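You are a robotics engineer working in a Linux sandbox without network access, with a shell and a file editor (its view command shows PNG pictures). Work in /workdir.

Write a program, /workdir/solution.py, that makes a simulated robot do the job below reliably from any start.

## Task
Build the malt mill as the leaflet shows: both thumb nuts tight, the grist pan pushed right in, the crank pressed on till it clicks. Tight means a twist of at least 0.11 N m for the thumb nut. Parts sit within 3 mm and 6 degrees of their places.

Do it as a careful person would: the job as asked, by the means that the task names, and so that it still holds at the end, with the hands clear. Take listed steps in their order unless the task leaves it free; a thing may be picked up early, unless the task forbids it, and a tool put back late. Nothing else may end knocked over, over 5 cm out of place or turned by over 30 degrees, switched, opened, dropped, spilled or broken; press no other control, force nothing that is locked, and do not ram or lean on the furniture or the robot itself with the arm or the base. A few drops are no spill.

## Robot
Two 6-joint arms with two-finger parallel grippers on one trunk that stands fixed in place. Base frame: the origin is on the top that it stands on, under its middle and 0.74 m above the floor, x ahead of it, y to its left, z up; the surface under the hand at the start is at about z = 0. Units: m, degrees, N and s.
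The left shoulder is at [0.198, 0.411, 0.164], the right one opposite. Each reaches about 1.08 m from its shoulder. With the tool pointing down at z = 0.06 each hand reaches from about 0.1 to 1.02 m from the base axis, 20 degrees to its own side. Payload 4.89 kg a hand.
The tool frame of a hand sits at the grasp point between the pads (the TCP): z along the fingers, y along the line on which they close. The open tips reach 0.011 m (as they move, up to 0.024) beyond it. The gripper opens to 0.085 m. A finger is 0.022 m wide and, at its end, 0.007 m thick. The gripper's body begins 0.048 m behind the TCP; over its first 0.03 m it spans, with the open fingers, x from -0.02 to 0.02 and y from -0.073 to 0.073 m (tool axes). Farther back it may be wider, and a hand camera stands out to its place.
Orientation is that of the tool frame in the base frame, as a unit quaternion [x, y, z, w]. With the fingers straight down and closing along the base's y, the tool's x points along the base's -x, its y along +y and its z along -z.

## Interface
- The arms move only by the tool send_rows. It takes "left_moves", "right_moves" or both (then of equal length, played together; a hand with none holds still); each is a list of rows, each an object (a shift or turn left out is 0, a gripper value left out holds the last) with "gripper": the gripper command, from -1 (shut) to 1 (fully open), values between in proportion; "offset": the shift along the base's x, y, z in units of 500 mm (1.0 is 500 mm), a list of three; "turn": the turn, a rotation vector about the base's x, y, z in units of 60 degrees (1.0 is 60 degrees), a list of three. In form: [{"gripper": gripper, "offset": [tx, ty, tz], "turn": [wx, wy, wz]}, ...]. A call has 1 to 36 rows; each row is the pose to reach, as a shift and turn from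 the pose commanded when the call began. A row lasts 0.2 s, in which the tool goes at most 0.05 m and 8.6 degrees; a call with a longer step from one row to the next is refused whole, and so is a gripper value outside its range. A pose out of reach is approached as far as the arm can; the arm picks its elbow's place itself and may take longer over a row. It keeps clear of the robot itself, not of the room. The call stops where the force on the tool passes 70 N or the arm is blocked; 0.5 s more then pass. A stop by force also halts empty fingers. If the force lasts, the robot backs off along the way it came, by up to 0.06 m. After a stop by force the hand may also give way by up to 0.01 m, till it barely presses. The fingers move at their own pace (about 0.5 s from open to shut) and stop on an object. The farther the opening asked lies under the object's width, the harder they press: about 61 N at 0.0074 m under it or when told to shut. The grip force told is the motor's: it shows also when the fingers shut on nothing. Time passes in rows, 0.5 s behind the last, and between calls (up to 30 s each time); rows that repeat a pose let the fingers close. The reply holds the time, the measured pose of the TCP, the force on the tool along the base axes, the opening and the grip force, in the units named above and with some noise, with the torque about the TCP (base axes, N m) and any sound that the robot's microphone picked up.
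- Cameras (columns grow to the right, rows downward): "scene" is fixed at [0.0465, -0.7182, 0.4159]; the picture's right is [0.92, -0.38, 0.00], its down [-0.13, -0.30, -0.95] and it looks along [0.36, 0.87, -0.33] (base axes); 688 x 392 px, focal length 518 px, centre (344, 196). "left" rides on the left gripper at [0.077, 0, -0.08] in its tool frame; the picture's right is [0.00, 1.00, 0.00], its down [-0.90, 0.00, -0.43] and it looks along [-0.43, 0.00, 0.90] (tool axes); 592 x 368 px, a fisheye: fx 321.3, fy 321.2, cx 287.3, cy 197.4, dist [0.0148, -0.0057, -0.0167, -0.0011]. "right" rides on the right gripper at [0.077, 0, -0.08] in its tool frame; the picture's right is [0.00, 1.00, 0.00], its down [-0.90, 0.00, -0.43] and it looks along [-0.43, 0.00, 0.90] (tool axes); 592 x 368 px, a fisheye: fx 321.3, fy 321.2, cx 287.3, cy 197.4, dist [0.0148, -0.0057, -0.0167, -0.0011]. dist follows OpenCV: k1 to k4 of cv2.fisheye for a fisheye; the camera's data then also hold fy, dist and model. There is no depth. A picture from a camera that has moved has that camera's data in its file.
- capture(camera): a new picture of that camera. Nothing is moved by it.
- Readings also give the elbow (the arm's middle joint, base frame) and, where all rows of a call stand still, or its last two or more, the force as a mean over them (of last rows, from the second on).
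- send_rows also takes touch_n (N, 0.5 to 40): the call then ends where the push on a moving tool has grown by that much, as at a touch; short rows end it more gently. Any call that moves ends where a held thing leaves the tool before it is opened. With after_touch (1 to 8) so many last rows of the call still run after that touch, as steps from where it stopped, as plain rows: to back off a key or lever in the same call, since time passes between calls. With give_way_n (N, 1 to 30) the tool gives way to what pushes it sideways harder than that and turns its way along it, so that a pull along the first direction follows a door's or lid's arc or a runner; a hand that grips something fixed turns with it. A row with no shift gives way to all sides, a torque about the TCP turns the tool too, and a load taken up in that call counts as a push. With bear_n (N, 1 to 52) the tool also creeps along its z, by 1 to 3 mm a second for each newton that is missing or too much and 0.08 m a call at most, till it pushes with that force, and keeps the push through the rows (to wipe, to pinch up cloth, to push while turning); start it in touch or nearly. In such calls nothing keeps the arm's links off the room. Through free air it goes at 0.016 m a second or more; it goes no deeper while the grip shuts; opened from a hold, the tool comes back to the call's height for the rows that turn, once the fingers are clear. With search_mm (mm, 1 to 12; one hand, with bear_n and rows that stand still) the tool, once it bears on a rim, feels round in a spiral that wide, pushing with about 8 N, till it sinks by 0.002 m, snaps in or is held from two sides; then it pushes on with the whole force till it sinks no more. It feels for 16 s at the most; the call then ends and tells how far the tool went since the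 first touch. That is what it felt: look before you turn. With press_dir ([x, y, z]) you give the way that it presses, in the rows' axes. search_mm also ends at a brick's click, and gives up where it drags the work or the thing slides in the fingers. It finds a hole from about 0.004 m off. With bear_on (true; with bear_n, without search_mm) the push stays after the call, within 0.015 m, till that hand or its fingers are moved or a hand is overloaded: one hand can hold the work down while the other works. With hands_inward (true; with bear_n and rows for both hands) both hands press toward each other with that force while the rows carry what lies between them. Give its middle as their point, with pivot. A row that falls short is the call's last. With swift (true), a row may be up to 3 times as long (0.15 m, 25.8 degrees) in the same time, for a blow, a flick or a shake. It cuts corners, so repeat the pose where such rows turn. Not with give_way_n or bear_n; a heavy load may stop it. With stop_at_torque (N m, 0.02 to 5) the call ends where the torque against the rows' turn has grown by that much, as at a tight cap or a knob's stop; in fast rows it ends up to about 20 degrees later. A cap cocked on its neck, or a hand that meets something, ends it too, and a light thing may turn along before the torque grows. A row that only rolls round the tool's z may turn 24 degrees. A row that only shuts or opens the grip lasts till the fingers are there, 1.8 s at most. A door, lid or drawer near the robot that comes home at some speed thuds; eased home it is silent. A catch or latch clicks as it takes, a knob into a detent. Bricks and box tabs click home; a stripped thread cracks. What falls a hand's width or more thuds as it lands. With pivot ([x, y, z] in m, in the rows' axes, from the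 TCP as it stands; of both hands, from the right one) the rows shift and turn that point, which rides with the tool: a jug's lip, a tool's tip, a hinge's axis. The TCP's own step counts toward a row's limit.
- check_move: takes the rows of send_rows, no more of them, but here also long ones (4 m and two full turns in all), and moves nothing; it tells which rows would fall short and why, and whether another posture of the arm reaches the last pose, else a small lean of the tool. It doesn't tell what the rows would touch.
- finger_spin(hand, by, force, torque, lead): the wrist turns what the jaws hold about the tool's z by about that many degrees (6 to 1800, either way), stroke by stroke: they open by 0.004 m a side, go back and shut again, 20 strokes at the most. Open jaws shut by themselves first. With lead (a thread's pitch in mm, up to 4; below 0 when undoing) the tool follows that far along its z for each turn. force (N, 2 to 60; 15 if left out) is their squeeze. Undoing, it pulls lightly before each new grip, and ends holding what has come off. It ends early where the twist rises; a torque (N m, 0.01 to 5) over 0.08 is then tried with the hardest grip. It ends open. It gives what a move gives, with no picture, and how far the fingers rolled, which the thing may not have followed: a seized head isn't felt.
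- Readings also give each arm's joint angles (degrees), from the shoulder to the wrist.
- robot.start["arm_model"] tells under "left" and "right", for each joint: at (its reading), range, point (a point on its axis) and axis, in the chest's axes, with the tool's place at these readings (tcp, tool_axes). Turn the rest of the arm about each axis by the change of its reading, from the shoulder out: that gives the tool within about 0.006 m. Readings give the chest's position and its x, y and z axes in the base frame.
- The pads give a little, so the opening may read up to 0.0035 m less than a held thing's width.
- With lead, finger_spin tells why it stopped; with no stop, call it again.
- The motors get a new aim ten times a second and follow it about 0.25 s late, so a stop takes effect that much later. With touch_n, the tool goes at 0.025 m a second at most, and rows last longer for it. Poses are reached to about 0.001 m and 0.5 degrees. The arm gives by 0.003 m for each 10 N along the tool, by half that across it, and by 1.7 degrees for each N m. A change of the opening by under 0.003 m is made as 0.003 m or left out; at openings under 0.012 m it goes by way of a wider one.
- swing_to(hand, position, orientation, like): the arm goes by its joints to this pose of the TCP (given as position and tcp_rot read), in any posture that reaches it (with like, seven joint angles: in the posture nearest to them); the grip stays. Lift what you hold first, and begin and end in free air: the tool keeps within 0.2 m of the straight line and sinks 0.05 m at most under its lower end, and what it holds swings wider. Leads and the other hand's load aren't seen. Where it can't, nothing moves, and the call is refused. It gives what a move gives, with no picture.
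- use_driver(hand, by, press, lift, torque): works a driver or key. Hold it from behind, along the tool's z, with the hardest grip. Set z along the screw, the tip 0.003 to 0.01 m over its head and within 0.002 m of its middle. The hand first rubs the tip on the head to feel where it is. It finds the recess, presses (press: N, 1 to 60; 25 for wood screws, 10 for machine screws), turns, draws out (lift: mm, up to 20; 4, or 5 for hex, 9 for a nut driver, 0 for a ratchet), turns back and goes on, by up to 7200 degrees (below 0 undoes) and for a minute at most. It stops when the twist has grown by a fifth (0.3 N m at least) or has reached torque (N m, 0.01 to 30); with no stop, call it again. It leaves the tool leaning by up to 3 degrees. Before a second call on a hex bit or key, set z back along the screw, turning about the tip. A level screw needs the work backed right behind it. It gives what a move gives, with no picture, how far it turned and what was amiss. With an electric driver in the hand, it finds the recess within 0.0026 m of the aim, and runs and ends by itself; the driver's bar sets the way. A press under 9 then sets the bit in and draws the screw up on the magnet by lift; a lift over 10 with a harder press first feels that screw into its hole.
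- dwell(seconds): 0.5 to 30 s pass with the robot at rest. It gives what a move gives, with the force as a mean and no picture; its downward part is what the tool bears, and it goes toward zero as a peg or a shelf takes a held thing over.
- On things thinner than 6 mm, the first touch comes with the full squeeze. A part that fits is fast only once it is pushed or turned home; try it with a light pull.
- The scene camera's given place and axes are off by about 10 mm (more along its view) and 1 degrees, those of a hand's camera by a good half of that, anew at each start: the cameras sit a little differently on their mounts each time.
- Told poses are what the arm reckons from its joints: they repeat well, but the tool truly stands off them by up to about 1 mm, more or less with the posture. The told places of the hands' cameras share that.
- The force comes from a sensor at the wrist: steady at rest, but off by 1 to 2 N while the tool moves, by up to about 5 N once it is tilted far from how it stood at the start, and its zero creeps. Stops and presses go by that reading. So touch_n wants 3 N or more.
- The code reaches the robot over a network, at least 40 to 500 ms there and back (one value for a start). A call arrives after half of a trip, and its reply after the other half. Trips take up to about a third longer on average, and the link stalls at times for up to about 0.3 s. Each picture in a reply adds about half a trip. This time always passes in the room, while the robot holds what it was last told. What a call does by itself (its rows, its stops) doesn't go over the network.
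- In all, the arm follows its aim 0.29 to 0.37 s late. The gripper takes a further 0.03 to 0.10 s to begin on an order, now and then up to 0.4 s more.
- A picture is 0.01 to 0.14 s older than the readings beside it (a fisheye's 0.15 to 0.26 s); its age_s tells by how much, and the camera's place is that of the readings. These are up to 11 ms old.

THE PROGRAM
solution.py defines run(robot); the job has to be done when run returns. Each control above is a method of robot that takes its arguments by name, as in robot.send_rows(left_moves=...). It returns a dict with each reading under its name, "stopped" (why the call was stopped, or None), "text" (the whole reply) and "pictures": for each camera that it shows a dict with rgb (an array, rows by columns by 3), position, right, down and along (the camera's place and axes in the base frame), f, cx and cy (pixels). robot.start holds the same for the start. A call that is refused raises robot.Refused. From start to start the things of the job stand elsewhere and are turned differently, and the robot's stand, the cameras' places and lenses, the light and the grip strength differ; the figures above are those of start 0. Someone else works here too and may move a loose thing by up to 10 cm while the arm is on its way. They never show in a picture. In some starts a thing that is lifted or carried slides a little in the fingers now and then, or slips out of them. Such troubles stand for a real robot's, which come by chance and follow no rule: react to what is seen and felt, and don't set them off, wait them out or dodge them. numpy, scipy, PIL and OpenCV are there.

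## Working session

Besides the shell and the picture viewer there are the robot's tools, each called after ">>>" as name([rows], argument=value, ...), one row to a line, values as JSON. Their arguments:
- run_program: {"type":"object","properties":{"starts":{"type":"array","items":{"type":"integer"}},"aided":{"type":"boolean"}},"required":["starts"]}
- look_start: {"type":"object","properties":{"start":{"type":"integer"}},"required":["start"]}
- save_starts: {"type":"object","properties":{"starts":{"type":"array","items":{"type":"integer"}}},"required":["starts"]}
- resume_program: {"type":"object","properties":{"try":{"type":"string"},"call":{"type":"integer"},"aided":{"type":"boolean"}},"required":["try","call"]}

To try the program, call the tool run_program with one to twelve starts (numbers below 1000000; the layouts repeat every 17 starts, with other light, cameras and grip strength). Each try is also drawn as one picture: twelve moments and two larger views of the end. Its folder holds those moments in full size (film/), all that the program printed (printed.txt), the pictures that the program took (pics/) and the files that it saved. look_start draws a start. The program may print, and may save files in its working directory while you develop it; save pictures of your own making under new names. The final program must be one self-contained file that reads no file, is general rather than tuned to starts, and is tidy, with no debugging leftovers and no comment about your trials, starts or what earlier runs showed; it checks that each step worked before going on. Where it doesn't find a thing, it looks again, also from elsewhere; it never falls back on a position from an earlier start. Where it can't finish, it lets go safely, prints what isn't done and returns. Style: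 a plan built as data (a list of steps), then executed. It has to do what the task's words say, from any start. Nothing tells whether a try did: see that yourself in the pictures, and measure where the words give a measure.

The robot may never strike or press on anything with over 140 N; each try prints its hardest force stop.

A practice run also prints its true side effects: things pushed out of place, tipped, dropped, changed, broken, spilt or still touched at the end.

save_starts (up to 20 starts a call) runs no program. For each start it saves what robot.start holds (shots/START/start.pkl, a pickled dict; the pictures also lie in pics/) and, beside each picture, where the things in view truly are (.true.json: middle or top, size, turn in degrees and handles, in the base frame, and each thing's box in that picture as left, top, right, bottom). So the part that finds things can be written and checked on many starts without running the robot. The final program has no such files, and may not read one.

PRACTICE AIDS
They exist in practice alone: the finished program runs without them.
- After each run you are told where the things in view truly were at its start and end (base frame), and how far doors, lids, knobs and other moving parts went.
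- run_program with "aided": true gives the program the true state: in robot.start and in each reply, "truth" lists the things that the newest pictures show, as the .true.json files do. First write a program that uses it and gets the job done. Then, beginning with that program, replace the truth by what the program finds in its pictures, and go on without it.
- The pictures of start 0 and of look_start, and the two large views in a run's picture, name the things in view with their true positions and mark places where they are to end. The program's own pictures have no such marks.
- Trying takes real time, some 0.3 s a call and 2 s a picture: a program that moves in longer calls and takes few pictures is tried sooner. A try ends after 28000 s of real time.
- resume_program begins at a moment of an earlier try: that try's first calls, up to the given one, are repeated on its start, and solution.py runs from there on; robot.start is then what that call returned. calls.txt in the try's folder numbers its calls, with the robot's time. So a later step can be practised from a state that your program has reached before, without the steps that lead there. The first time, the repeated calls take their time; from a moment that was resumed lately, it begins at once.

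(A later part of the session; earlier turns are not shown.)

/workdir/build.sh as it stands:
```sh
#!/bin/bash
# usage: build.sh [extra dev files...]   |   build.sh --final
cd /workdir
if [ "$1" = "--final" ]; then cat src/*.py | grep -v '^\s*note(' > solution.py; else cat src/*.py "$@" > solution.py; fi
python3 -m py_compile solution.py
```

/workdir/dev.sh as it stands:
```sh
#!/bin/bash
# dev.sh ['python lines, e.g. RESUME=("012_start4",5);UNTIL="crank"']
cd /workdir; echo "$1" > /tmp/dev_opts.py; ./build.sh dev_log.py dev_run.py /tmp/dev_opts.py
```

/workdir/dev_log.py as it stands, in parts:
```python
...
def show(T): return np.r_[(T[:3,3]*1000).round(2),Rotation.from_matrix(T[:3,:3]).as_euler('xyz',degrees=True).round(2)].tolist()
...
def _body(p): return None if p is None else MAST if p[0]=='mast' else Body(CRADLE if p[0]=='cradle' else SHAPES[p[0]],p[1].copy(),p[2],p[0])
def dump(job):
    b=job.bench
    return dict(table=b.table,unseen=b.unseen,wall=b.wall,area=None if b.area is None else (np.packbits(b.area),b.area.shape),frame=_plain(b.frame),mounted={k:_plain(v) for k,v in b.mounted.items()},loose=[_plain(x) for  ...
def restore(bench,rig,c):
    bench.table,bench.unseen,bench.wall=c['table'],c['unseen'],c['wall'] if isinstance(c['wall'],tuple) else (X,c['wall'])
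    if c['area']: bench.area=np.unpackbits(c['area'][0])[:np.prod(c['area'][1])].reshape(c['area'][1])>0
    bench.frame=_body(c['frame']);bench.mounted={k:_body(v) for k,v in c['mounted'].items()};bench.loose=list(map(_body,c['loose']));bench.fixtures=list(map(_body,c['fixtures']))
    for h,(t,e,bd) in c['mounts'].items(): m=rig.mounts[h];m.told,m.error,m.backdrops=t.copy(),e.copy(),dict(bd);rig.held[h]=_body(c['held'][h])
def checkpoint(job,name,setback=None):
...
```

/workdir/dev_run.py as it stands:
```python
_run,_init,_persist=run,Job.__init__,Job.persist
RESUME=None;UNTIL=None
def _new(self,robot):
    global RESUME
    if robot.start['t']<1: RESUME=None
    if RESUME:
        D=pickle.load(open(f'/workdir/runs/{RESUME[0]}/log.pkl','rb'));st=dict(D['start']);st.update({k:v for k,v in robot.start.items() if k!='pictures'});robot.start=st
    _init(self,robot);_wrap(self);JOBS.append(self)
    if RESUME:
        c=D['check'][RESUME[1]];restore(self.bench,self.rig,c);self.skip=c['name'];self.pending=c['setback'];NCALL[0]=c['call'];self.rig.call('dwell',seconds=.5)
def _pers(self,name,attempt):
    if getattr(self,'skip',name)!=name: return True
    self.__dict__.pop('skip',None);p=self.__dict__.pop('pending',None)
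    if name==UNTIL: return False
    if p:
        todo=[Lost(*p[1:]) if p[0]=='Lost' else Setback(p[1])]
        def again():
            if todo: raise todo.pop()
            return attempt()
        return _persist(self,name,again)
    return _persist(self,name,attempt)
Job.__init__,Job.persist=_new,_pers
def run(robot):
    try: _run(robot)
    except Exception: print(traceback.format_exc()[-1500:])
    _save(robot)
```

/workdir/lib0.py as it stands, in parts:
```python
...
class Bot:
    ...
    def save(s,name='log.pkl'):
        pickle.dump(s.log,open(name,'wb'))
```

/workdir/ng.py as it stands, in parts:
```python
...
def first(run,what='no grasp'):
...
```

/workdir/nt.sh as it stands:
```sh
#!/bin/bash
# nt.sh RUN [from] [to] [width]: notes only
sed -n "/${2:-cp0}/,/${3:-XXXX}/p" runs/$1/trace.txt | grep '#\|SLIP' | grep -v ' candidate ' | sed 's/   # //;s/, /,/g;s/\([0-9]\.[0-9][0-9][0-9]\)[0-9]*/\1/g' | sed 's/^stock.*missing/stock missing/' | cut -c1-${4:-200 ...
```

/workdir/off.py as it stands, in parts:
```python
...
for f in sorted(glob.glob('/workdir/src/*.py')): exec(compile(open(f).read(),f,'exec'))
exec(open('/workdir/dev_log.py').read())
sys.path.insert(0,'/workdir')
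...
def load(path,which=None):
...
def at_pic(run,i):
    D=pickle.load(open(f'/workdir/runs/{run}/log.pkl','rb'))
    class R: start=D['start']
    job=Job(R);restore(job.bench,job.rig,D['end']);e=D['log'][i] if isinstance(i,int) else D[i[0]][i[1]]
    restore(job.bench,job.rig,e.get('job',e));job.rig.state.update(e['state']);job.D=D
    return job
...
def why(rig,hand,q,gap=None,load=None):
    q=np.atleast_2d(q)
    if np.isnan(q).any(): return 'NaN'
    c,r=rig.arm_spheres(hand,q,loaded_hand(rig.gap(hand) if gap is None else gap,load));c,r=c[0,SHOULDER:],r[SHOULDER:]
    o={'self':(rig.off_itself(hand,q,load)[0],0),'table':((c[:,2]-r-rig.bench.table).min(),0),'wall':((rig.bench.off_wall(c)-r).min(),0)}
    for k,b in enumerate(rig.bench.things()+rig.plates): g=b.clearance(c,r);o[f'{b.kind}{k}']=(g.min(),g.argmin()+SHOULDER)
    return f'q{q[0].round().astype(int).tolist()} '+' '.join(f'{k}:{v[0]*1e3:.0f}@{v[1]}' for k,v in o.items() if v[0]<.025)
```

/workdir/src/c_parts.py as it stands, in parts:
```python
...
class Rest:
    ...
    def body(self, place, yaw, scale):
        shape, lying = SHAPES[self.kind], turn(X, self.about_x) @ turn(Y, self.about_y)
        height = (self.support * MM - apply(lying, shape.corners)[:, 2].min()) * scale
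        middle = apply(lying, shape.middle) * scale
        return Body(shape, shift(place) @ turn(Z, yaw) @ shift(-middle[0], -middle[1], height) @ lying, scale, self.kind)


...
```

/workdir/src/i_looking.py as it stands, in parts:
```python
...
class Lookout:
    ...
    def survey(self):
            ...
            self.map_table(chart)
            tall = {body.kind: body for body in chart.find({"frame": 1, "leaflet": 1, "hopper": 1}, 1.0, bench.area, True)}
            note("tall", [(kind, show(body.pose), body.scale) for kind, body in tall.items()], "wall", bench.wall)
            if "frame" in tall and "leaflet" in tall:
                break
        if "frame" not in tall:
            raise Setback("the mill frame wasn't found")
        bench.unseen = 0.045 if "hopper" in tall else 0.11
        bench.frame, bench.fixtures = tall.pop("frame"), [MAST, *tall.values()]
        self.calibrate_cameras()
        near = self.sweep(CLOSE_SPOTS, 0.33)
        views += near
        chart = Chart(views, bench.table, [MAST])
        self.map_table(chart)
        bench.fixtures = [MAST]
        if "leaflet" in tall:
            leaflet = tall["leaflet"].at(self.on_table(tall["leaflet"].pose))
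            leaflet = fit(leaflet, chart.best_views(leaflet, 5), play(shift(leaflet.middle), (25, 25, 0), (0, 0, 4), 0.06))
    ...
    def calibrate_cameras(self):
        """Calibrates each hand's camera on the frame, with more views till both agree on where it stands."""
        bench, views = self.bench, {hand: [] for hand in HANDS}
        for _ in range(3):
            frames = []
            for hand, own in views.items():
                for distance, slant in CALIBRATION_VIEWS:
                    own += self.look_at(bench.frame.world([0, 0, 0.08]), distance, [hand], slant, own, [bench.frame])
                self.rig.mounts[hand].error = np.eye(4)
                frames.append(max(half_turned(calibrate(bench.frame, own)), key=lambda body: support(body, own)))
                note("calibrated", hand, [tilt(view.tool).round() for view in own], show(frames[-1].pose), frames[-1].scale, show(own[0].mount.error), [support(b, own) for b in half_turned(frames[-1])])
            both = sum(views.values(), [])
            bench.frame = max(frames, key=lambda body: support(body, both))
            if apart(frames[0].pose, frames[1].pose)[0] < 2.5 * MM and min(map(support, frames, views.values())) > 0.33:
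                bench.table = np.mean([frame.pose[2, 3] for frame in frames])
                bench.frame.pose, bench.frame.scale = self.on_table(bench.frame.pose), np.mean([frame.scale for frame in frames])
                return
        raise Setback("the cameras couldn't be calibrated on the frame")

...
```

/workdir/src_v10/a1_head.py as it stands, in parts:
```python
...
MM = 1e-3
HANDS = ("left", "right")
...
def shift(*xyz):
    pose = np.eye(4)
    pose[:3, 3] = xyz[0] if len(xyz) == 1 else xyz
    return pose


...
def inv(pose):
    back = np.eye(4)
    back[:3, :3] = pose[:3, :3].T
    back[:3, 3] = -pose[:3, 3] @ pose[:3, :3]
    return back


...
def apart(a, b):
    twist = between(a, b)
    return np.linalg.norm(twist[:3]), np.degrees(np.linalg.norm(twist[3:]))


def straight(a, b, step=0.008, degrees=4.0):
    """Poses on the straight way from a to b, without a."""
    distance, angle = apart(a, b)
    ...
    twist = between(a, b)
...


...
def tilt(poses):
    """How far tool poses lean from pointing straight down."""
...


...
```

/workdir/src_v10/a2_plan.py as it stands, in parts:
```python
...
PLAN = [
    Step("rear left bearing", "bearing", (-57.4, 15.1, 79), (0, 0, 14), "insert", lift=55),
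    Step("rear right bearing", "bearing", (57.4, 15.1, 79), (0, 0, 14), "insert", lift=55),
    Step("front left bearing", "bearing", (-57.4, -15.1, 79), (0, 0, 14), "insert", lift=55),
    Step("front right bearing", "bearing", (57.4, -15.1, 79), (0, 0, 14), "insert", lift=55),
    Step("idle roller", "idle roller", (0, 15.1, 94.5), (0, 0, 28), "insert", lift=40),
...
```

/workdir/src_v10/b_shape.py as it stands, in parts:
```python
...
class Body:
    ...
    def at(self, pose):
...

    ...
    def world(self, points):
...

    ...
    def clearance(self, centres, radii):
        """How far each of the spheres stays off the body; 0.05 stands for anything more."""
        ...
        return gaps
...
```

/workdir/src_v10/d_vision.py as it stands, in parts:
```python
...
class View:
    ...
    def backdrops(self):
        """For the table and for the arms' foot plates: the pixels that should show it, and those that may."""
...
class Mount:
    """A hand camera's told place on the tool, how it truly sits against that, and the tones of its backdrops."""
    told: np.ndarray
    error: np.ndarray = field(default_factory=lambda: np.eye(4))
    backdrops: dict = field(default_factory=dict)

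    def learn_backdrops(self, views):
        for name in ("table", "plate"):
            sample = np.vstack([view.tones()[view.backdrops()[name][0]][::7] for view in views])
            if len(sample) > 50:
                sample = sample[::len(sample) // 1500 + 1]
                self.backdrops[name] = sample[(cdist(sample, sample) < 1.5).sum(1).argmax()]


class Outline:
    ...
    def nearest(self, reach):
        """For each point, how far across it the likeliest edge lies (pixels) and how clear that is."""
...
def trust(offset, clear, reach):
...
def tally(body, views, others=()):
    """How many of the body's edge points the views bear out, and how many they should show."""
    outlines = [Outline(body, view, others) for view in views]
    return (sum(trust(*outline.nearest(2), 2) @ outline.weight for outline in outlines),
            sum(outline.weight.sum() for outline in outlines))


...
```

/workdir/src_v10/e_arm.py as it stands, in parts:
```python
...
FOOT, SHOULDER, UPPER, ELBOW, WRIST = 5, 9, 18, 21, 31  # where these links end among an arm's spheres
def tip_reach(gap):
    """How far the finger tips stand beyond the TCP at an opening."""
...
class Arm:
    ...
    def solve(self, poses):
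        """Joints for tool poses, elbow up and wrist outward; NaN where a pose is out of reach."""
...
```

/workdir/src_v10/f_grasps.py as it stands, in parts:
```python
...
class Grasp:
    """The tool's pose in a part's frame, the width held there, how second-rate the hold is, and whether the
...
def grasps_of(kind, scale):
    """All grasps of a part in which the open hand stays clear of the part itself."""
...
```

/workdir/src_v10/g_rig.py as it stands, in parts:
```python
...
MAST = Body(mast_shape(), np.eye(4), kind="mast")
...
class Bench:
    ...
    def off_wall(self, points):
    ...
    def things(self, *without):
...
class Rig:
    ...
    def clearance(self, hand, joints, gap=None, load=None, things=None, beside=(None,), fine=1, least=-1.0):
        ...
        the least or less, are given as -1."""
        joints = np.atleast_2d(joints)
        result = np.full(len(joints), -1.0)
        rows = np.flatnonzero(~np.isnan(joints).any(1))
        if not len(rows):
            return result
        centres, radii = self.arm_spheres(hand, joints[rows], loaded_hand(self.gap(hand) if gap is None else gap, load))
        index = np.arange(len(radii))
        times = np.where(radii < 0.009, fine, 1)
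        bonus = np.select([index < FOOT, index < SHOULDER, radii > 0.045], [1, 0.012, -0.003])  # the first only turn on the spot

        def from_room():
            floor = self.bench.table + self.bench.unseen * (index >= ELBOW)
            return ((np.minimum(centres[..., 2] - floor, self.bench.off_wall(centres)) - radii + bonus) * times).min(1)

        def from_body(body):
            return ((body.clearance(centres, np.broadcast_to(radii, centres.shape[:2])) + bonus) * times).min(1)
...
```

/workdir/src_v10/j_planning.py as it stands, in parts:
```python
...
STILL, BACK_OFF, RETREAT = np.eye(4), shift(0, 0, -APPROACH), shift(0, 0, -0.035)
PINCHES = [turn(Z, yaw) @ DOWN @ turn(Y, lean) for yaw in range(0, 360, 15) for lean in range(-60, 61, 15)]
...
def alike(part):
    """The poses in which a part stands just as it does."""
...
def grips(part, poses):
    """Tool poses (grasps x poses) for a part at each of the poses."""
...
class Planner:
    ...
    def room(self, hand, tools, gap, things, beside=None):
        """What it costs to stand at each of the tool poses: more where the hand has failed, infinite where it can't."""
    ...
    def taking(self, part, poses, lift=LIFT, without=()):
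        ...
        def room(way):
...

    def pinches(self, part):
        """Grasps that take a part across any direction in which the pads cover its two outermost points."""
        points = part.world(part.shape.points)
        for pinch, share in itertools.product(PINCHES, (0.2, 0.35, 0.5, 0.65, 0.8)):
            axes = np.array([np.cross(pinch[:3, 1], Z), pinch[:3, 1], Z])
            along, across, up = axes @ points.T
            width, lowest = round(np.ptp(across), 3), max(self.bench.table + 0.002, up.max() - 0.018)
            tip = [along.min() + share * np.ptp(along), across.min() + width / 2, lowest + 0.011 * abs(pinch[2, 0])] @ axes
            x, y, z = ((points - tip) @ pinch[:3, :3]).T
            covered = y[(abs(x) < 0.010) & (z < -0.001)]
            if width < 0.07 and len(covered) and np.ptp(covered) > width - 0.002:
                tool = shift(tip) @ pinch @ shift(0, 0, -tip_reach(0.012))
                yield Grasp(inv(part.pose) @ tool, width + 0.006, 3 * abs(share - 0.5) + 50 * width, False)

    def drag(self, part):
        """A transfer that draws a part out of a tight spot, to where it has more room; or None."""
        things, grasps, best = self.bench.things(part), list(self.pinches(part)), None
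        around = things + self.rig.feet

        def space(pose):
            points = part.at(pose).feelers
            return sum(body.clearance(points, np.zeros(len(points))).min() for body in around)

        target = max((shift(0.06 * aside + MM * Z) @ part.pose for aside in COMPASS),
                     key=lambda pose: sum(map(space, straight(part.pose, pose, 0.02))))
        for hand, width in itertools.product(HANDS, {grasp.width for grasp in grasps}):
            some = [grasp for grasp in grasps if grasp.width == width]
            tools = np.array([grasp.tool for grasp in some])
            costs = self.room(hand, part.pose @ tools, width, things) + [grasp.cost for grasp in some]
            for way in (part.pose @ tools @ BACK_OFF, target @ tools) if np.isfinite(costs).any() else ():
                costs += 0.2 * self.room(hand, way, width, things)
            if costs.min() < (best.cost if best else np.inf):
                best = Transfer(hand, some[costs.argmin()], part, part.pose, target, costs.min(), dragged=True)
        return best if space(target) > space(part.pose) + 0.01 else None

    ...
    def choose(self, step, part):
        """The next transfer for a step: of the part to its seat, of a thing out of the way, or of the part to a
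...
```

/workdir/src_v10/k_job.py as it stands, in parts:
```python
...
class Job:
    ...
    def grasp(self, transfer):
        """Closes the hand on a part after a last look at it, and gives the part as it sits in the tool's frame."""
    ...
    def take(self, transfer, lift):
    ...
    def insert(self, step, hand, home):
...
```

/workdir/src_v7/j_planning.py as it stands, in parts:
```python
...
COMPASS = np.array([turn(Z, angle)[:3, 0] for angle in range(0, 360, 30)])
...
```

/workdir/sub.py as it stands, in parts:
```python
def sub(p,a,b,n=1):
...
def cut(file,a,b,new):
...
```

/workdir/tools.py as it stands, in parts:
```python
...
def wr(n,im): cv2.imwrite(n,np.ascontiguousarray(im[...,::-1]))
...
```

```bash
cd /workdir && sed -n '76,119p' src/e_arm.py; ./tr.sh 035_start11 'capture left .27' 'capture right .31' 120;  ./tr.sh 038_start45 'capture left .26' 'capture right .28' 120
```

```text
        along = poses[:, :3, 2]
        centre = poses[:, :3, 3] - WRIST_DOWN * along - self.base
        with np.errstate(invalid="ignore"):
            bearing = (np.arctan2(centre[:, 1], centre[:, 0])
                       - np.arcsin(self.side * WRIST_SIDE / np.hypot(centre[:, 0], centre[:, 1])))
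            out = np.c_[np.cos(bearing), np.sin(bearing), 0 * bearing]
            left = np.cross(Z, out)
            roll = np.arcsin((along * left).sum(1))
            pitch = np.arctan2(-(along * out).sum(1), -along[:, 2])
            r = (centre * out).sum(1) - WRIST_OUT * np.cos(pitch)
            h = centre[:, 2] + WRIST_OUT * np.sin(pitch)
            bend = np.arccos((r * r + h * h - UPPER_ARM ** 2 - FOREARM ** 2) / (2 * UPPER_ARM * FOREARM))
            lift = np.arctan2(r, h) - np.arctan2(FOREARM * np.sin(bend), UPPER_ARM + FOREARM * np.cos(bend))
            ahead = out * np.cos(pitch)[:, None] - Z * np.sin(pitch)[:, None]
            spin = np.arctan2(-(poses[:, :3, 1] * ahead).sum(1), -(poses[:, :3, 0] * ahead).sum(1))
            q = np.degrees(np.c_[self.side * bearing, lift, bend, lift + bend - pitch,
                                 np.pi / 2 - self.side * roll, -self.side * spin])
            q[:, 0] = wrap(q[:, 0])
            good = ((q > self.limits[:, 0]) & (q < self.limits[:, 1])).all(1) & (abs(q[:, 4] - 90) < 72) & (q[:, 2] > 12)
        q[~good] = np.nan
        return q

    def spheres(self, joints):
        """Centres (postures x spheres x 3) and radii of spheres that fill the links, and the tool poses."""
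        aside, elbow, wrist, centre, tool = self.chain(joints)
        base = np.broadcast_to(self.base, elbow.shape)
        down = tool[:, :3, 2]
        links = [(base - 0.102 * Z, base, 0.082, 1),
                 (base - 0.145 * Z, base + 0.005 * Z, 0.066, 4),
                 (base + 0.06 * aside, base + 0.155 * aside, 0.068, 3),
                 (base + 0.138 * aside, elbow + 0.138 * aside, 0.056, 10),
                 (elbow + 0.15 * aside, elbow + 0.02 * aside, 0.066, 3),
                 (elbow + 0.007 * aside, wrist + 0.007 * aside, 0.047, 10),
                 (wrist - 0.015 * aside, wrist + WRIST_SIDE * aside, 0.047, 5),
                 (1.2 * (wrist + WRIST_SIDE * aside) - 0.2 * centre, centre, 0.047, 4),
                 (centre - 0.02 * down, centre + 0.08 * down, 0.047, 4)]
        centres = np.concatenate([np.linspace(a, b, n, axis=1) for a, b, _, n in links], 1)
        return centres, np.concatenate([np.full(n, r) for _, _, r, n in links]), tool


def finger_pads(gap):
    tip, y = tip_reach(gap) / MM, gap / 2 / MM
    link = prism(0, [(y + 7, tip - 18), (y + 14, tip - 20), (y + 34, tip - 52), (y + 7, tip - 52)], (-11, 11))
    return Shape(mirrored([box((-11, 11), (y, y + 7.5), (tip - 38, tip)), link], 1), step=20)
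71 capture left [27]
72 t220.2  {L: 22} [304.2,346.8,611.9] F[0.2,-0.1,-0.2] gap85.1 g0.0
73 t228.5  {R: 36} [516.7,-294.2,579.6] F[-0.2,-0.7,-0.5] gap85.1 g0.0
74 t236.7  {R: 36} [306.2,465.6,212.0] F[-0.2,-0.5,-0.3] gap85.1 g0.0
75 t238.4  {R: 3} [285.4,480.7,210.3] F[-0.3,-0.3,0.1] gap85.1 g0.1
76 capture right [28]
77 t241.6  {R: 8} [438.5,401.5,209.6] F[0.5,-0.6,-0.5] gap85.1 g0.0
78 capture right [29]
79 t245.3  {R: 9} [260.7,306.5,222.1] F[0.1,-0.7,-0.5] gap85.1 g0.1
80 capture right [30]
81 t251.8  {R: 23} [606.0,-367.9,336.8] F[0.3,-0.5,-0.4] gap85.1 g0.0
82 t256.0  {R: 16} [387.9,-654.4,365.8] F[0.2,-0.5,0.0] gap85.1 g0.0
83 t266.2  {L: 36} [-165.4,743.9,424.8] F[-0.3,0.3,0.1] gap85.1 g0.0 {the left upper arm leant on something,up to 6 N: }
84 t268.0  {L: 4} [-201.7,726.7,367.0] F[0.2,0.0,0.4] gap85.1 g0.0
85 t273.5  {R: 22} [470.5,-46.3,286.3] F[0.2,-0.1,-0.9] gap85.1 g0.2
86 t277.2  {R: 13} [135.5,199.7,224.7] F[0.2,-0.3,0.3] gap85.1 g0.0
87 capture right [31]
69 capture left [26]
70 t210.4  {L: 9} [539.1,-137.0,221.9] F[-1.4,0.1,0.1] gap85.3 g0.1
71 capture left [27]
72 t219.9  {L: 36} [189.1,912.6,500.1] F[-0.2,0.5,0.3] gap85.3 g0.0
73 t224.9  {L: 20} [-201.6,726.1,366.2] F[-0.2,0.2,0.3] gap85.3 g0.1
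74 t234.2  {R: 36} [601.3,-529.6,537.8] F[-0.6,0.0,0.7] gap85.3 g0.1
75 t242.3  {R: 36} [309.2,454.2,192.8] F[1.9,-1.4,2.5] gap85.3 g0.0
76 capture right [28]
```

```bash
cd /workdir; grep -H "leant" runs/0[1-4]*/trace.txt | sed 's/runs.//;s/.trace.txt:\([0-9]*\).*{\(.the [a-z]* [a-z ]*leant[^:]*\).*/ \1 \2/' | head -30; cat runs/03[3-8]*/trace.txt runs/040*/trace.txt | grep -o "{'[^{]*}$" | grep -o "'[a-zA-Z][^']*':" | sed 's/[0-9.]\+/N/g' | sort | uniq -c | sort -rn | head -30
```

```text
035_start11 83 'the left upper arm leant on something, up to 6 N'
036_start27 334 'the left upper arm leant on something, up to 21 N'
    362 'strokes':
    362 'fingers rolled':
    349 'stopped in row N (left hand)':
    332 'stopped in row N (right hand)':
    113 'hopper':
     97 'heard':
     32 'keeper bar':
     16 'thumb nut':
     14 'drive roller':
      7 'idle roller':
      7 'bearing':
      5 'right hand out of reach, approached as far as the arm can':
      2 'the left upper arm leant on something, up to N N':
      1 'pan':
      1 'left hand out of reach, approached as far as the arm can':
```

```bash
cd /workdir && cat > e_.py <<'EOF'
from sub import sub, cut
cut('g_rig.py','        times = np.where(radii','        def from_room','''        times = np.select([radii < 0.009, index < SHOULDER], [fine, 3], 1)  # the shoulder only turns on the spot
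        bonus = np.select([index < FOOT, radii > 0.045], [1, -0.003])

''')
sub('i_looking.py','''        bench.frame, bench.fixtures = tall.pop("frame"), [MAST, *tall.values()]
''','''        if "hopper" in tall:
            tall["hopper"].scale = 1.03
        bench.frame, bench.fixtures = tall.pop("frame"), [MAST, *tall.values()]
''')
EOF
python3 e_.py; cat > light.py <<'EOF'
# light.py : brightness, colour, grain and sharpness of the hand cameras at each saved start
import pickle,glob,numpy as np,cv2,sys,os
def stats(im):
    im=np.asarray(im,np.float32);g=im.mean(2);mid=im[40:230,150:440].reshape(-1,3)
    hp=g-cv2.GaussianBlur(g,(0,0),1.);fing=hp[330:360,:];noise=np.median(abs(hp[20:230,100:490]))*1.48
    a=np.hypot(*np.gradient(cv2.GaussianBlur(g,(0,0),.5)));b=np.hypot(*np.gradient(cv2.GaussianBlur(g,(0,0),1.5)));m=b>np.percentile(b,99)
    return np.r_[np.median(mid,0),noise,(a[m]/b[m]).mean()]
rows=[]
for f in sorted(glob.glob('/workdir/shots/*/start.pkl'),key=lambda f:int(f.split('/')[-2])):
    n=int(f.split('/')[-2]);S=pickle.load(open(f,'rb'))
    rows.append(np.r_[n,stats(S['pictures']['left']['rgb']),stats(S['pictures']['right']['rgb']),np.asarray(S['pictures']['scene']['rgb']).mean()])
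np.save('/workdir/light.npy',rows);R=np.array(rows);print(len(R),R[:,0].astype(int).tolist())
np.set_printoptions(suppress=True,linewidth=150,precision=2);print(np.percentile(R[:,1:],[0,10,50,90,100],axis=0))
EOF
python3 light.py
```

```text
57 [0, 1, 2, 3, 4, 5, 6, 7, 8, 9, 10, 11, 12, 13, 14, 15, 16, 17, 18, 19, 20, 21, 22, 23, 24, 25, 26, 27, 28, 29, 30, 31, 32, 33, 34, 35, 36, 100, 101, 102, 103, 104, 105, 106, 107, 108, 109, 110, 111, 112, 113, 114, 115, 116, 117, 118, 119]
[[ 56.    47.    39.     0.63   1.3  114.    87.    55.     0.84   1.32  68.8 ]
 [105.8   85.2   47.2    0.87   1.35 125.    94.4   63.2    1.04   1.37  97.52]
 [128.   101.    66.     1.22   1.46 145.   119.    83.     1.51   1.52 109.96]
 [165.8  121.8   81.     1.86   1.59 167.4  141.4  128.4    2.1    1.63 124.51]
 [185.   150.   102.     1.93   1.74 202.   164.   141.     2.34   1.75 142.98]]
```

```bash
cd /workdir && cat > t1.py <<'EOF'
import sys;sys.path.insert(0,'/workdir')
from off import *
exec(open('/workdir/light.py').read().split('rows=[]')[0])
ims=[]
for run in sorted(glob.glob('/workdir/runs/03[3578]*')+glob.glob('/workdir/runs/040*')):
    D=pickle.load(open(run+'/log.pkl','rb'));cal=[float(l.rsplit('[',1)[1].split(',')[0]) for l in open(run+'/trace.txt') if '# calibrated' in l][:2];o=[]
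    for h,i,c in zip(HANDS,(9,16),cal):
        im=cv2.imdecode(np.frombuffer(D['log'][i]['pic']['png'],np.uint8),1);s=stats(im)
        o.append(f"{c:.2f} b{np.exp(D['end']['mounts'][h][2]['table'][0]*.15)-12:4.0f} n{s[3]:.1f} s{s[4]:.2f}")
        if run[14:] in('040_start53','033_start2','037_start38') : ims.append(im[20:300,110:480])
    if min(cal)<.47 or max(cal)>.58: print(run[14:],*o,sep=' | ')
wr('/workdir/v/a.png',np.vstack([np.hstack(ims[0::2]),np.hstack(ims[1::2])]))
EOF
python3 t1.py
```

```text
033_start10 | 0.47 b 110 n1.2 s1.33 | 0.47 b 103 n1.4 s1.41
033_start2 | 0.50 b 121 n0.7 s1.39 | 0.46 b 108 n0.7 s1.34
033_start8 | 0.44 b 116 n1.3 s1.35 | 0.52 b 119 n1.8 s1.68
035_start15 | 0.48 b  94 n1.7 s1.37 | 0.38 b  92 n1.6 s1.34
037_start38 | 0.41 b 114 n1.9 s1.44 | 0.46 b 100 n1.1 s1.46
037_start41 | 0.46 b  86 n1.6 s1.49 | 0.47 b  88 n0.8 s1.36
038_start41 | 0.47 b  89 n1.6 s1.48 | 0.49 b  84 n0.8 s1.36
038_start50 | 0.52 b  97 n1.2 s1.38 | 0.47 b  74 n1.8 s1.49
040_start53 | 0.42 b  78 n1.4 s1.28 | 0.38 b  81 n1.8 s1.29
040_start56 | 0.42 b 113 n1.8 s1.31 | 0.43 b 110 n1.1 s1.36
```

View /workdir/v/a.png

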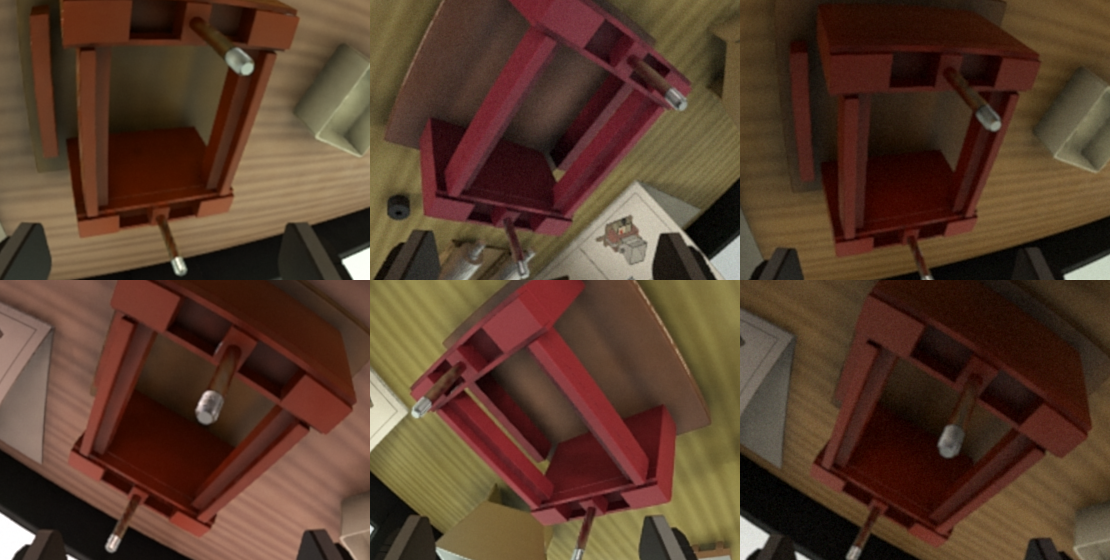

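```bash
cd /workdir && diff -rq src src_v10; cat > e_.py <<'EOF'
from sub import sub, cut
sub('d_vision.py','''    """A hand camera's told place on the tool, how it truly sits against that, and the tones of its backdrops."""
''','''    """A hand camera's told place on the tool, how it truly sits against that, the tones of its backdrops,
    and how clearly it shows edges, against a good camera in good light."""
''')
sub('d_vision.py','''    backdrops: dict = field(default_factory=dict)
''','''    backdrops: dict = field(default_factory=dict)
    clarity: float = 1.0
''')
sub('d_vision.py','sum(trust(*outline.nearest(2), 2) @ outline.weight for outline in outlines)','sum(trust(*outline.nearest(2), 2) @ outline.weight / outline.view.mount.clarity for outline in outlines)')
sub('i_looking.py','''            if apart(frames[0].pose, frames[1].pose)[0] < 2.5 * MM and min(map(support, frames, views.values())) > 0.33:
''','''            shares = list(map(support, frames, views.values()))
            if apart(frames[0].pose, frames[1].pose)[0] < 2.5 * MM and min(shares) > enough:
                for mount, share in zip(self.rig.mounts.values(), shares):
                    mount.clarity = min(1.0, mount.clarity * share / 0.5)
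''')
sub('i_looking.py','''        for _ in range(3):
            frames = []''','''        for enough in (0.33, 0.29, 0.25):
            frames = []''')
sub('/workdir/dev_log.py',"mounts={h:(m.told.copy(),m.error.copy(),dict(m.backdrops)) for h,m in job.rig.mounts.items()})","mounts={h:(m.told.copy(),m.error.copy(),dict(m.backdrops)) for h,m in job.rig.mounts.items()},clarity={h:m.clarity for h,m in job.rig.mounts.items()})")
sub('/workdir/dev_log.py',"rig.held[h]=_body(c['held'][h])","rig.held[h]=_body(c['held'][h]);m.clarity=c.get('clarity',{}).get(h,1.)")
EOF
python3 e_.py
cat > t1.py <<'EOF'
import sys;sys.path.insert(0,'/workdir')
from ng import *
for run in ['038_start41','038_start45','038_start46','038_start48']:
    job=first(run);b=job.bench;p=job.part
    print(run,p.kind,show(p.pose),'wall',b.off_wall(p.middle).round(3))
    print('  near',[(o.kind,round(o.clearance(p.feelers,np.zeros(len(p.feelers))).min()*1e3)) for o in b.things(p)+job.rig.feet if o.clearance(p.feelers,np.zeros(len(p.feelers))).min()<.045],'pinches',len(list(job.planner.pinches(p))))
    try: t=job.planner.choose(job.step,p);print('  ->',t.part.kind,t.cost)
    except Setback as e: print('  ',e)
EOF
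python3 t1.py; python3 ng.py 038_start41 038_start45 038_start46 038_start48 > /dev/null
```

```text
Files src/c_parts.py and src_v10/c_parts.py differ
Files src/g_rig.py and src_v10/g_rig.py differ
Files src/h_finding.py and src_v10/h_finding.py differ
Files src/h_strays.py and src_v10/h_strays.py differ
Files src/i_looking.py and src_v10/i_looking.py differ
038_start41 drive roller [440.04, -110.71, 7.16, 0.0, 0.0, 80.69] wall 0.256
  near [('keeper bar', 2), ('leaflet', 10)] pinches 0
   no grasp fits the drive roller
038_start45 bearing [385.94, 175.98, 9.76, 0.42, -0.02, 74.15] wall 0.394
  near [('frame', 0), ('bearing', 29), ('bearing', 44)] pinches 906
   no grasp fits the bearing
038_start46 hopper [605.73, 93.38, 39.51, 15.47, 90.0, 0.0] wall 0.082
  near [] pinches 0
   no grasp fits the hopper
038_start48 drive roller [33.72, 61.7, 13.49, 0.0, 0.0, 119.58] wall 0.646
  near [('thumb nut', 4), ('mast', -6)] pinches 74
   no grasp fits the drive roller
```

View /workdir/v/a.png

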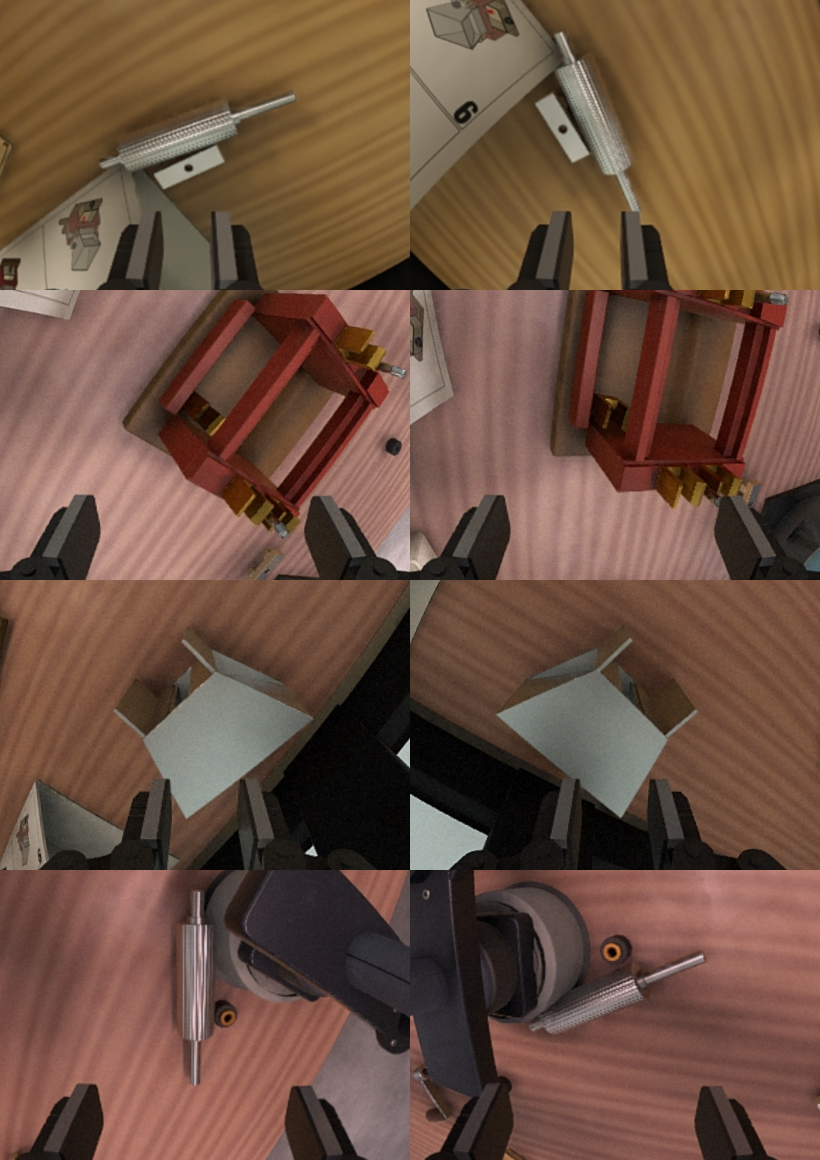

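```bash
cd /workdir && sed -n '/^class Body/,$p' src/b_shape.py | sed -n '/def clearance/,$p'; cat > e_.py <<'EOF'
from sub import sub, cut
cut('j_planning.py','    def pinches(self','        for hand, width in itertools.product(HANDS, {grasp','''    def pinches(self, part, points):
        """Grasps that take some points of a part across any direction in which the pads cover the two outermost."""
        for pinch, share in itertools.product(PINCHES, (0.05, 0.2, 0.35, 0.5, 0.65, 0.8, 0.95)):
            axes = np.array([np.cross(pinch[:3, 1], Z), pinch[:3, 1], Z])
            along, across, up = axes @ points.T
            width, lowest = round(np.ptp(across), 3), max(self.bench.table + 0.002, up.max() - 0.018)
            tip = [along.min() + share * np.ptp(along), across.min() + width / 2, lowest + 0.011 * abs(pinch[2, 0])] @ axes
            x, y, z = ((points - tip) @ pinch[:3, :3]).T
            covered = y[(abs(x) < 0.010) & (z < -0.001)]
            if width < 0.07 and len(covered) and np.ptp(covered) > width - 0.002:
                tool = shift(tip) @ pinch @ shift(0, 0, -tip_reach(0.012))
                cost = 3 * abs(share - 0.5) + 50 * width + 40 * np.linalg.norm((tip - part.middle)[:2])
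                yield Grasp(inv(part.pose) @ tool, max(0.013, width + 0.006), cost, False)

    def drag(self, part):
        """A transfer that draws a part out of a tight spot, to where it has more room; or None.
        A large part may be pinched by any of its pieces."""
        things, shape, best = self.bench.things(part), part.shape, None
        pieces = [shape.points, *shape.outlines * (part.radius > 0.05)]
        grasps = [grasp for points in pieces for grasp in self.pinches(part, part.world(points))]

        def space(pose):
            points = part.at(pose).feelers
            gaps = [body.clearance(points, np.zeros(len(points))).min() for body in things + self.rig.feet]
            return np.log(0.01 + np.clip([*gaps, self.bench.off_wall(points).min() / 2], -0.009, 0.06)).sum()

        target = max((shift(0.06 * aside + MM * Z) @ part.pose for aside in COMPASS),
                     key=lambda pose: sum(map(space, straight(part.pose, pose, 0.01))))
''')
sub('j_planning.py','costs = self.room(hand, part.pose @ tools, width, things) + [grasp','costs = self.room(hand, part.pose @ tools, width, [*things, part]) + [grasp')
sub('j_planning.py','space(part.pose) + 0.01 else','space(part.pose) + 0.2 else')
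sub('j_planning.py','*shape.outlines * (part.radius > 0.05)]','*(shape.outlines if part.radius > 0.05 else ())]')
EOF
python3 e_.py; cat > t1.py <<'EOF'
import sys;sys.path.insert(0,'/workdir')
from ng import *
for run in ['038_start41','038_start46','038_start48']:
    job=first(run);b=job.bench;p=job.part;t0=time.time()
    t=job.planner.drag(p)
    print(run,job.k,p.kind,t and (t.hand,show(t.grasp.tool),t.grasp.width,round(t.cost,1),tilt(t.source@t.grasp.tool).round(),(t.target-t.source)[:3,3].round(3)),round(time.time()-t0))
EOF
python3 t1.py; for r in 41 46 48; do grep -B3 -m1 "no grasp" runs/038_start$r/trace.txt | grep -o "^[0-9]* capture"; grep -m1 -A1 "no grasp" runs/038_start$r/trace.txt | tail -1; done
```

```text
    def clearance(self, centres, radii):
        """How far each of the spheres stays off the body; 0.05 stands for anything more."""
        gaps, radii = np.full(radii.shape, 0.05), radii + self.margin
        near = np.linalg.norm(centres - self.middle, axis=-1) - radii < self.radius + 0.05
        if near.any():
            gaps[near] = np.minimum(0.05, self.shape.distance(self.local(centres[near])) * self.scale - radii[near])
        return gaps

    @property
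    def feelers(self):
        return self.world(self.shape.feelers)

    def grazes(self, poses, others, margin):
        """Whether the body comes within the margin of one of the others at one of the poses."""
        moves = poses @ inv(self.pose)
        swept = np.vstack([apply(move, self.feelers) for move in moves])
        for other in others:
            gap = other.clearance(swept, np.zeros(len(swept))).min()
            if margin < gap < 0.05:
                met = np.vstack([apply(inv(move), other.feelers) for move in moves])
                gap = self.clearance(met, np.zeros(len(met))).min()
            if gap <= margin:
                return True
        return False

    def hides(self, points, eye, margin):
        sight = unit(points - eye)
        off = np.linalg.norm(np.cross(self.middle - eye, sight), axis=1)
        hidden = off < self.radius + margin
        if hidden.any():
            hidden[hidden] = self.shape.hides(self.local(points[hidden]), self.local(eye), margin)
        return hidden
038_start41 14 drive roller ('right', [77.09, -0.02, 12.53, 180.0, 0.0, 174.31], np.float64(0.016), np.float64(4.4), np.float64(0.0), array([-0.052,  0.03 ,  0.001])) 1
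038_start46 28 hopper ('left', [-49.34, -33.0, 9.6, -1.83, 74.99, -1.76], 0.013, np.float64(2.9), np.float64(15.0), array([-0.06 ,  0.   ,  0.001])) 1
038_start48 12 drive roller ('left', [76.59, -0.15, 12.62, 180.0, 0.0, 0.42], np.float64(0.014), np.float64(4.3), np.float64(0.0), array([0.052, 0.03 , 0.001])) 1
   # == drive roller cp14 call 344 real 930
   # == hopper cp28 call 726 real 1877
   # == drive roller cp12 call 320 real 746
```

```bash
cd /workdir && ./dev.sh 'UNTIL="left keeper bar"; RESUME=("038_start41",14)'
```

```text
(no output)
```

>>> resume_program(try="038_start41", call=344, aided=true)

```text
start 41: the program ran to its end; ended at 1089 s after 47 calls; force stops 0; side effects: none; picture: runs/042_start41/film.png
truly, at the start (base frame, m): mill frame middle [0.093, -0.141, 0.055], turned 91.0 degrees; bronze bearing middle [0.237, -0.196, 0.009], turned 132.0 degrees; bronze bearing middle [0.38, -0.068, 0.009], turned -132.0 degrees; bronze bearing middle [0.173, 0.019, 0.009], turned 57.0 degrees; bronze bearing middle [0.227, -0.135, 0.009], turned 43.0 degrees; drive roller middle [0.318, -0.324, 0.012], turned 23.0 degrees; idle roller middle [0.374, -0.286, 0.012], turned -157.0 degrees; keeper bar middle [0.271, 0.247, 0.003], turned 130.0 degrees; keeper bar middle [0.33, -0.128, 0.003], turned -158.0 degrees; malt hopper middle [0.37, 0.045, 0.042], turned -74.0 degrees; grist pan middle [0.498, 0.224, 0.013], turned -43.0 degrees; thumb nut middle [0.153, -0.291, 0.001], turned -18.0 degrees; thumb nut middle [0.042, -0.288, 0.001], turned 32.0 degrees; mill crank middle [0.254, -0.529, 0.003], turned 21.0 degrees; leaflet middle [0.558, -0.365, 0.132], turned -84.0 degrees; roller cradle middle [0.343, -0.299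, -0.002], turned -67.0 degrees
truly, at the end (base frame, m): mill frame middle [0.164, -0.115, 0.055], turned 91.0 degrees; bronze bearing middle [0.149, -0.06, 0.085], turned -89.0 degrees; bronze bearing middle [0.179, -0.17, 0.085], turned 91.0 degrees; bronze bearing middle [0.178, -0.06, 0.085], turned 91.0 degrees; bronze bearing middle [0.15, -0.171, 0.085], turned -90.0 degrees; drive roller middle [0.178, -0.102, 0.085], turned -179.0 degrees; idle roller middle [0.149, -0.115, 0.085], turned -179.0 degrees; keeper bar middle [0.271, 0.247, 0.003], turned 130.0 degrees; keeper bar middle [0.465, -0.116, 0.003], turned 177.0 degrees; malt hopper middle [0.379, 0.359, 0.042], turned -30.0 degrees; grist pan middle [0.498, 0.224, 0.013], turned -43.0 degrees; thumb nut middle [0.153, -0.291, 0.001], turned -18.0 degrees; thumb nut middle [0.042, -0.288, 0.001], turned 32.0 degrees; mill crank middle [0.254, -0.529, 0.003], turned 21.0 degrees; leaflet middle [0.559, -0.366, 0.132], turned -84.0 degrees
drive roller: no grasp fits the drive roller
Not done: left keeper bar, right keeper bar, left thumb nut, right thumb nut, crank, hopper, grist pan into the frame's mouth, grist pan right in
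real 691
```

```bash
cd /workdir && ./nt.sh 042_start41 cp0 "left keeper" 150 | grep -v "spot\|hunted" | head -24; ./dev.sh 'UNTIL="grist pan into the frame'"'"'s mouth"; RESUME=("038_start46",28)'
```

```text
== drive roller cp0 call 345 real 595
SETBACK no grasp fits the drive roller
== drive roller cp1 call 345 real 595
inspected drive roller [440.1,-110.5,7.16,0.0,0.0,80.69] moved [0.0,0.004] 0.37 [89.0,86.0,76.0,34.0] 0.994
transfer drive roller right None 4.385 tilt 0.0 0.0 DRAG
stock missing {}
== drive roller cp2 call 369 real 645
inspected drive roller [381.89,-78.71,7.16,0.0,0.0,75.14] moved [0.001,0.437] 0.317 [73.0,72.0,61.0,35.0] 0.991
transfer drive roller left drive roller 2.984 tilt 0.0 31.0 
seen [0.23,0.07,0.0,0.0,0.0,0.11] 0.341 0.987
held [0.1,-0.18,0.02,-0.0,-0.24,0.19] 0.308 gap 27.9 28.173
load [0.0,0.01,-0.01,-0.0,-0.05,0.32] 0.369 0.371 
frame [-0.15,-0.3,-0.2,0.0,0.0,0.17] 0.451
load [-1.04,-0.1,2.54,-0.03,-2.04,-0.02] 0.33 0.338 
frame [-0.05,-0.12,-0.14,0.0,0.0,0.05] 0.426
off [0.36,-0.13,5.69]
off [0.36,-0.13,5.69]
frame [0.05,0.14,-0.01,0.0,0.0,-0.11] 0.402
seated drive roller 1 [0.04,0.08,0.02,-0.0,0.16,-0.11] [-0.5,1.51,-0.18,-1.74,0.61,0.78] [0.153,0.501]
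checked  
== standing clear cp3 call 390 real 687
```

>>> resume_program(try="038_start46", call=726, aided=true)

```text
start 46: the program ran to its end; ended at 2428 s after 128 calls; force stops 0; side effects: none; picture: runs/043_start46/film.png
truly, at the start (base frame, m): mill frame middle [0.414, -0.029, 0.058], turned 94.0 degrees; bronze bearing middle [0.362, 0.095, 0.012], turned 69.0 degrees; bronze bearing middle [0.283, -0.086, 0.012], turned 99.0 degrees; bronze bearing middle [0.211, -0.117, 0.012], turned -18.0 degrees; bronze bearing middle [0.247, 0.05, 0.012], turned 65.0 degrees; drive roller middle [0.375, -0.259, 0.016], turned 3.0 degrees; idle roller middle [0.44, -0.244, 0.016], turned -178.0 degrees; keeper bar middle [0.179, 0.343, 0.006], turned -92.0 degrees; keeper bar middle [0.4, 0.194, 0.006], turned -45.0 degrees; malt hopper middle [0.549, 0.199, 0.045], turned -59.0 degrees; grist pan middle [0.52, 0.393, 0.016], turned -130.0 degrees; thumb nut middle [0.233, -0.2, 0.004], turned -94.0 degrees; thumb nut middle [0.098, -0.057, 0.004], turned 32.0 degrees; mill crank middle [0.248, -0.368, 0.006], turned -37.0 degrees; leaflet middle [0.614, -0.327, 0.134], turned -94.0 degrees; roller cradle middle [0.407, -0.246, 0.001], turned -88.0 degrees
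truly, at the end (base frame, m): mill frame middle [0.394, -0.027, 0.058], turned 96.0 degrees; bronze bearing middle [0.374, 0.028, 0.088], turned 96.0 degrees; bronze bearing middle [0.403, 0.03, 0.088], turned 96.0 degrees; drive roller middle [0.407, -0.013, 0.088], turned -174.0 degrees; idle roller middle [0.379, -0.028, 0.088], turned -174.0 degrees; keeper bar middle [0.389, 0.029, 0.104], turned 96.0 degrees; keeper bar middle [0.4, -0.082, 0.104], turned -85.0 degrees; malt hopper middle [0.541, 0.111, 0.039], turned -15.0 degrees; grist pan middle [0.52, 0.393, 0.016], turned -130.0 degrees; thumb nut middle [0.399, -0.082, 0.122], turned -170.0 degrees; thumb nut middle [0.388, 0.029, 0.122], turned -34.0 degrees; mill crank middle [0.397, 0.086, 0.056], turned -167.0 degrees
hopper: no grasp fits the hopper
hopper: no grasp fits the hopper
hopper: no grasp fits the hopper
hopper: no grasp fits the hopper
hopper: no grasp fits the hopper
hopper: no grasp fits the hopper
hopper: no grasp fits the hopper
hopper: no grasp fits the hopper
hopper: no grasp fits the hopper
hopper: no grasp fits the hopper
hopper: no grasp fits the hopper
hopper: no grasp fits the hopper
hopper: no grasp fits the hopper
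hopper: no grasp fits the hopper
hopper: no grasp fits the hopper
hopper: no grasp fits the hopper
hopper: no grasp fits the hopper
hopper: no grasp fits the hopper
hopper: no grasp fits the hopper
hopper: no grasp fits the hopper
hopper: no grasp fits the hopper
hopper: no grasp fits the hopper
Not done: hopper, grist pan into the frame's mouth, grist pan right in
real 1931
```

```bash
cd /workdir; cat > t1.py <<'EOF'
import sys;sys.path.insert(0,'/workdir')
from off import *
job=at_pic('043_start46',('check',4));b=job.bench;P=job.planner;p=[x for x in b.loose if x.kind=='hopper'][0];step=PLAN[11]
print(show(p.pose),b.off_wall(p.middle),b.wall)
G=grasps_of('hopper',p.scale);T=grips(p,alike(p));take=P.taking(p,alike(p))
for g in range(len(G)):
  for s in (0,1):
    if tilt(T[g,s])<80:
        print(g,s,tilt(T[g,s]).round(),take[:,g,s],[why(job.rig,h,job.rig.arms[h].solve(T[g,s]@BACK_OFF),.02) for h in HANDS])
EOF
python3 t1.py
```

```text
[493.97, 123.29, 39.51, 14.63, 90.0, 0.0] 0.19568084832277 (array([ 0.99756405, -0.06975647,  0.        ]), np.float64(0.7284805132739472))
12 0 70.0 [inf inf] ['q[2, 66, 38, 36, 68, 9] self:-8@0 wall:-176@0 hopper13:25@56', 'NaN']
13 0 70.0 [inf inf] ['NaN', 'NaN']
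14 1 70.0 [inf inf] ['NaN', 'q[9, 50, 72, 69, 35, -149] table:-2@0 wall:-88@0 hopper13:25@44 leaflet15:-41@36']
15 1 70.0 [inf inf] ['NaN', 'q[9, 50, 72, 69, 35, 31] wall:-88@0 hopper13:25@96 leaflet15:-41@36']
16 0 50.0 [inf inf] ['q[3, 49, 60, 62, 71, 17] self:6@0 wall:-125@0 hopper13:16@56', 'NaN']
17 0 50.0 [inf inf] ['NaN', 'NaN']
18 1 50.0 [inf inf] ['NaN', 'q[13, 41, 81, 94, 46, -127] wall:-50@0 hopper13:16@44 leaflet15:-47@38']
19 1 50.0 [inf inf] ['q[31, 66, 27, 45, 105, -13] self:-12@0 wall:-50@0 hopper13:16@96 leaflet15:-46@38', 'q[13, 41, 81, 94, 46, 53] wall:-50@0 hopper13:16@96 leaflet15:-47@38']
```

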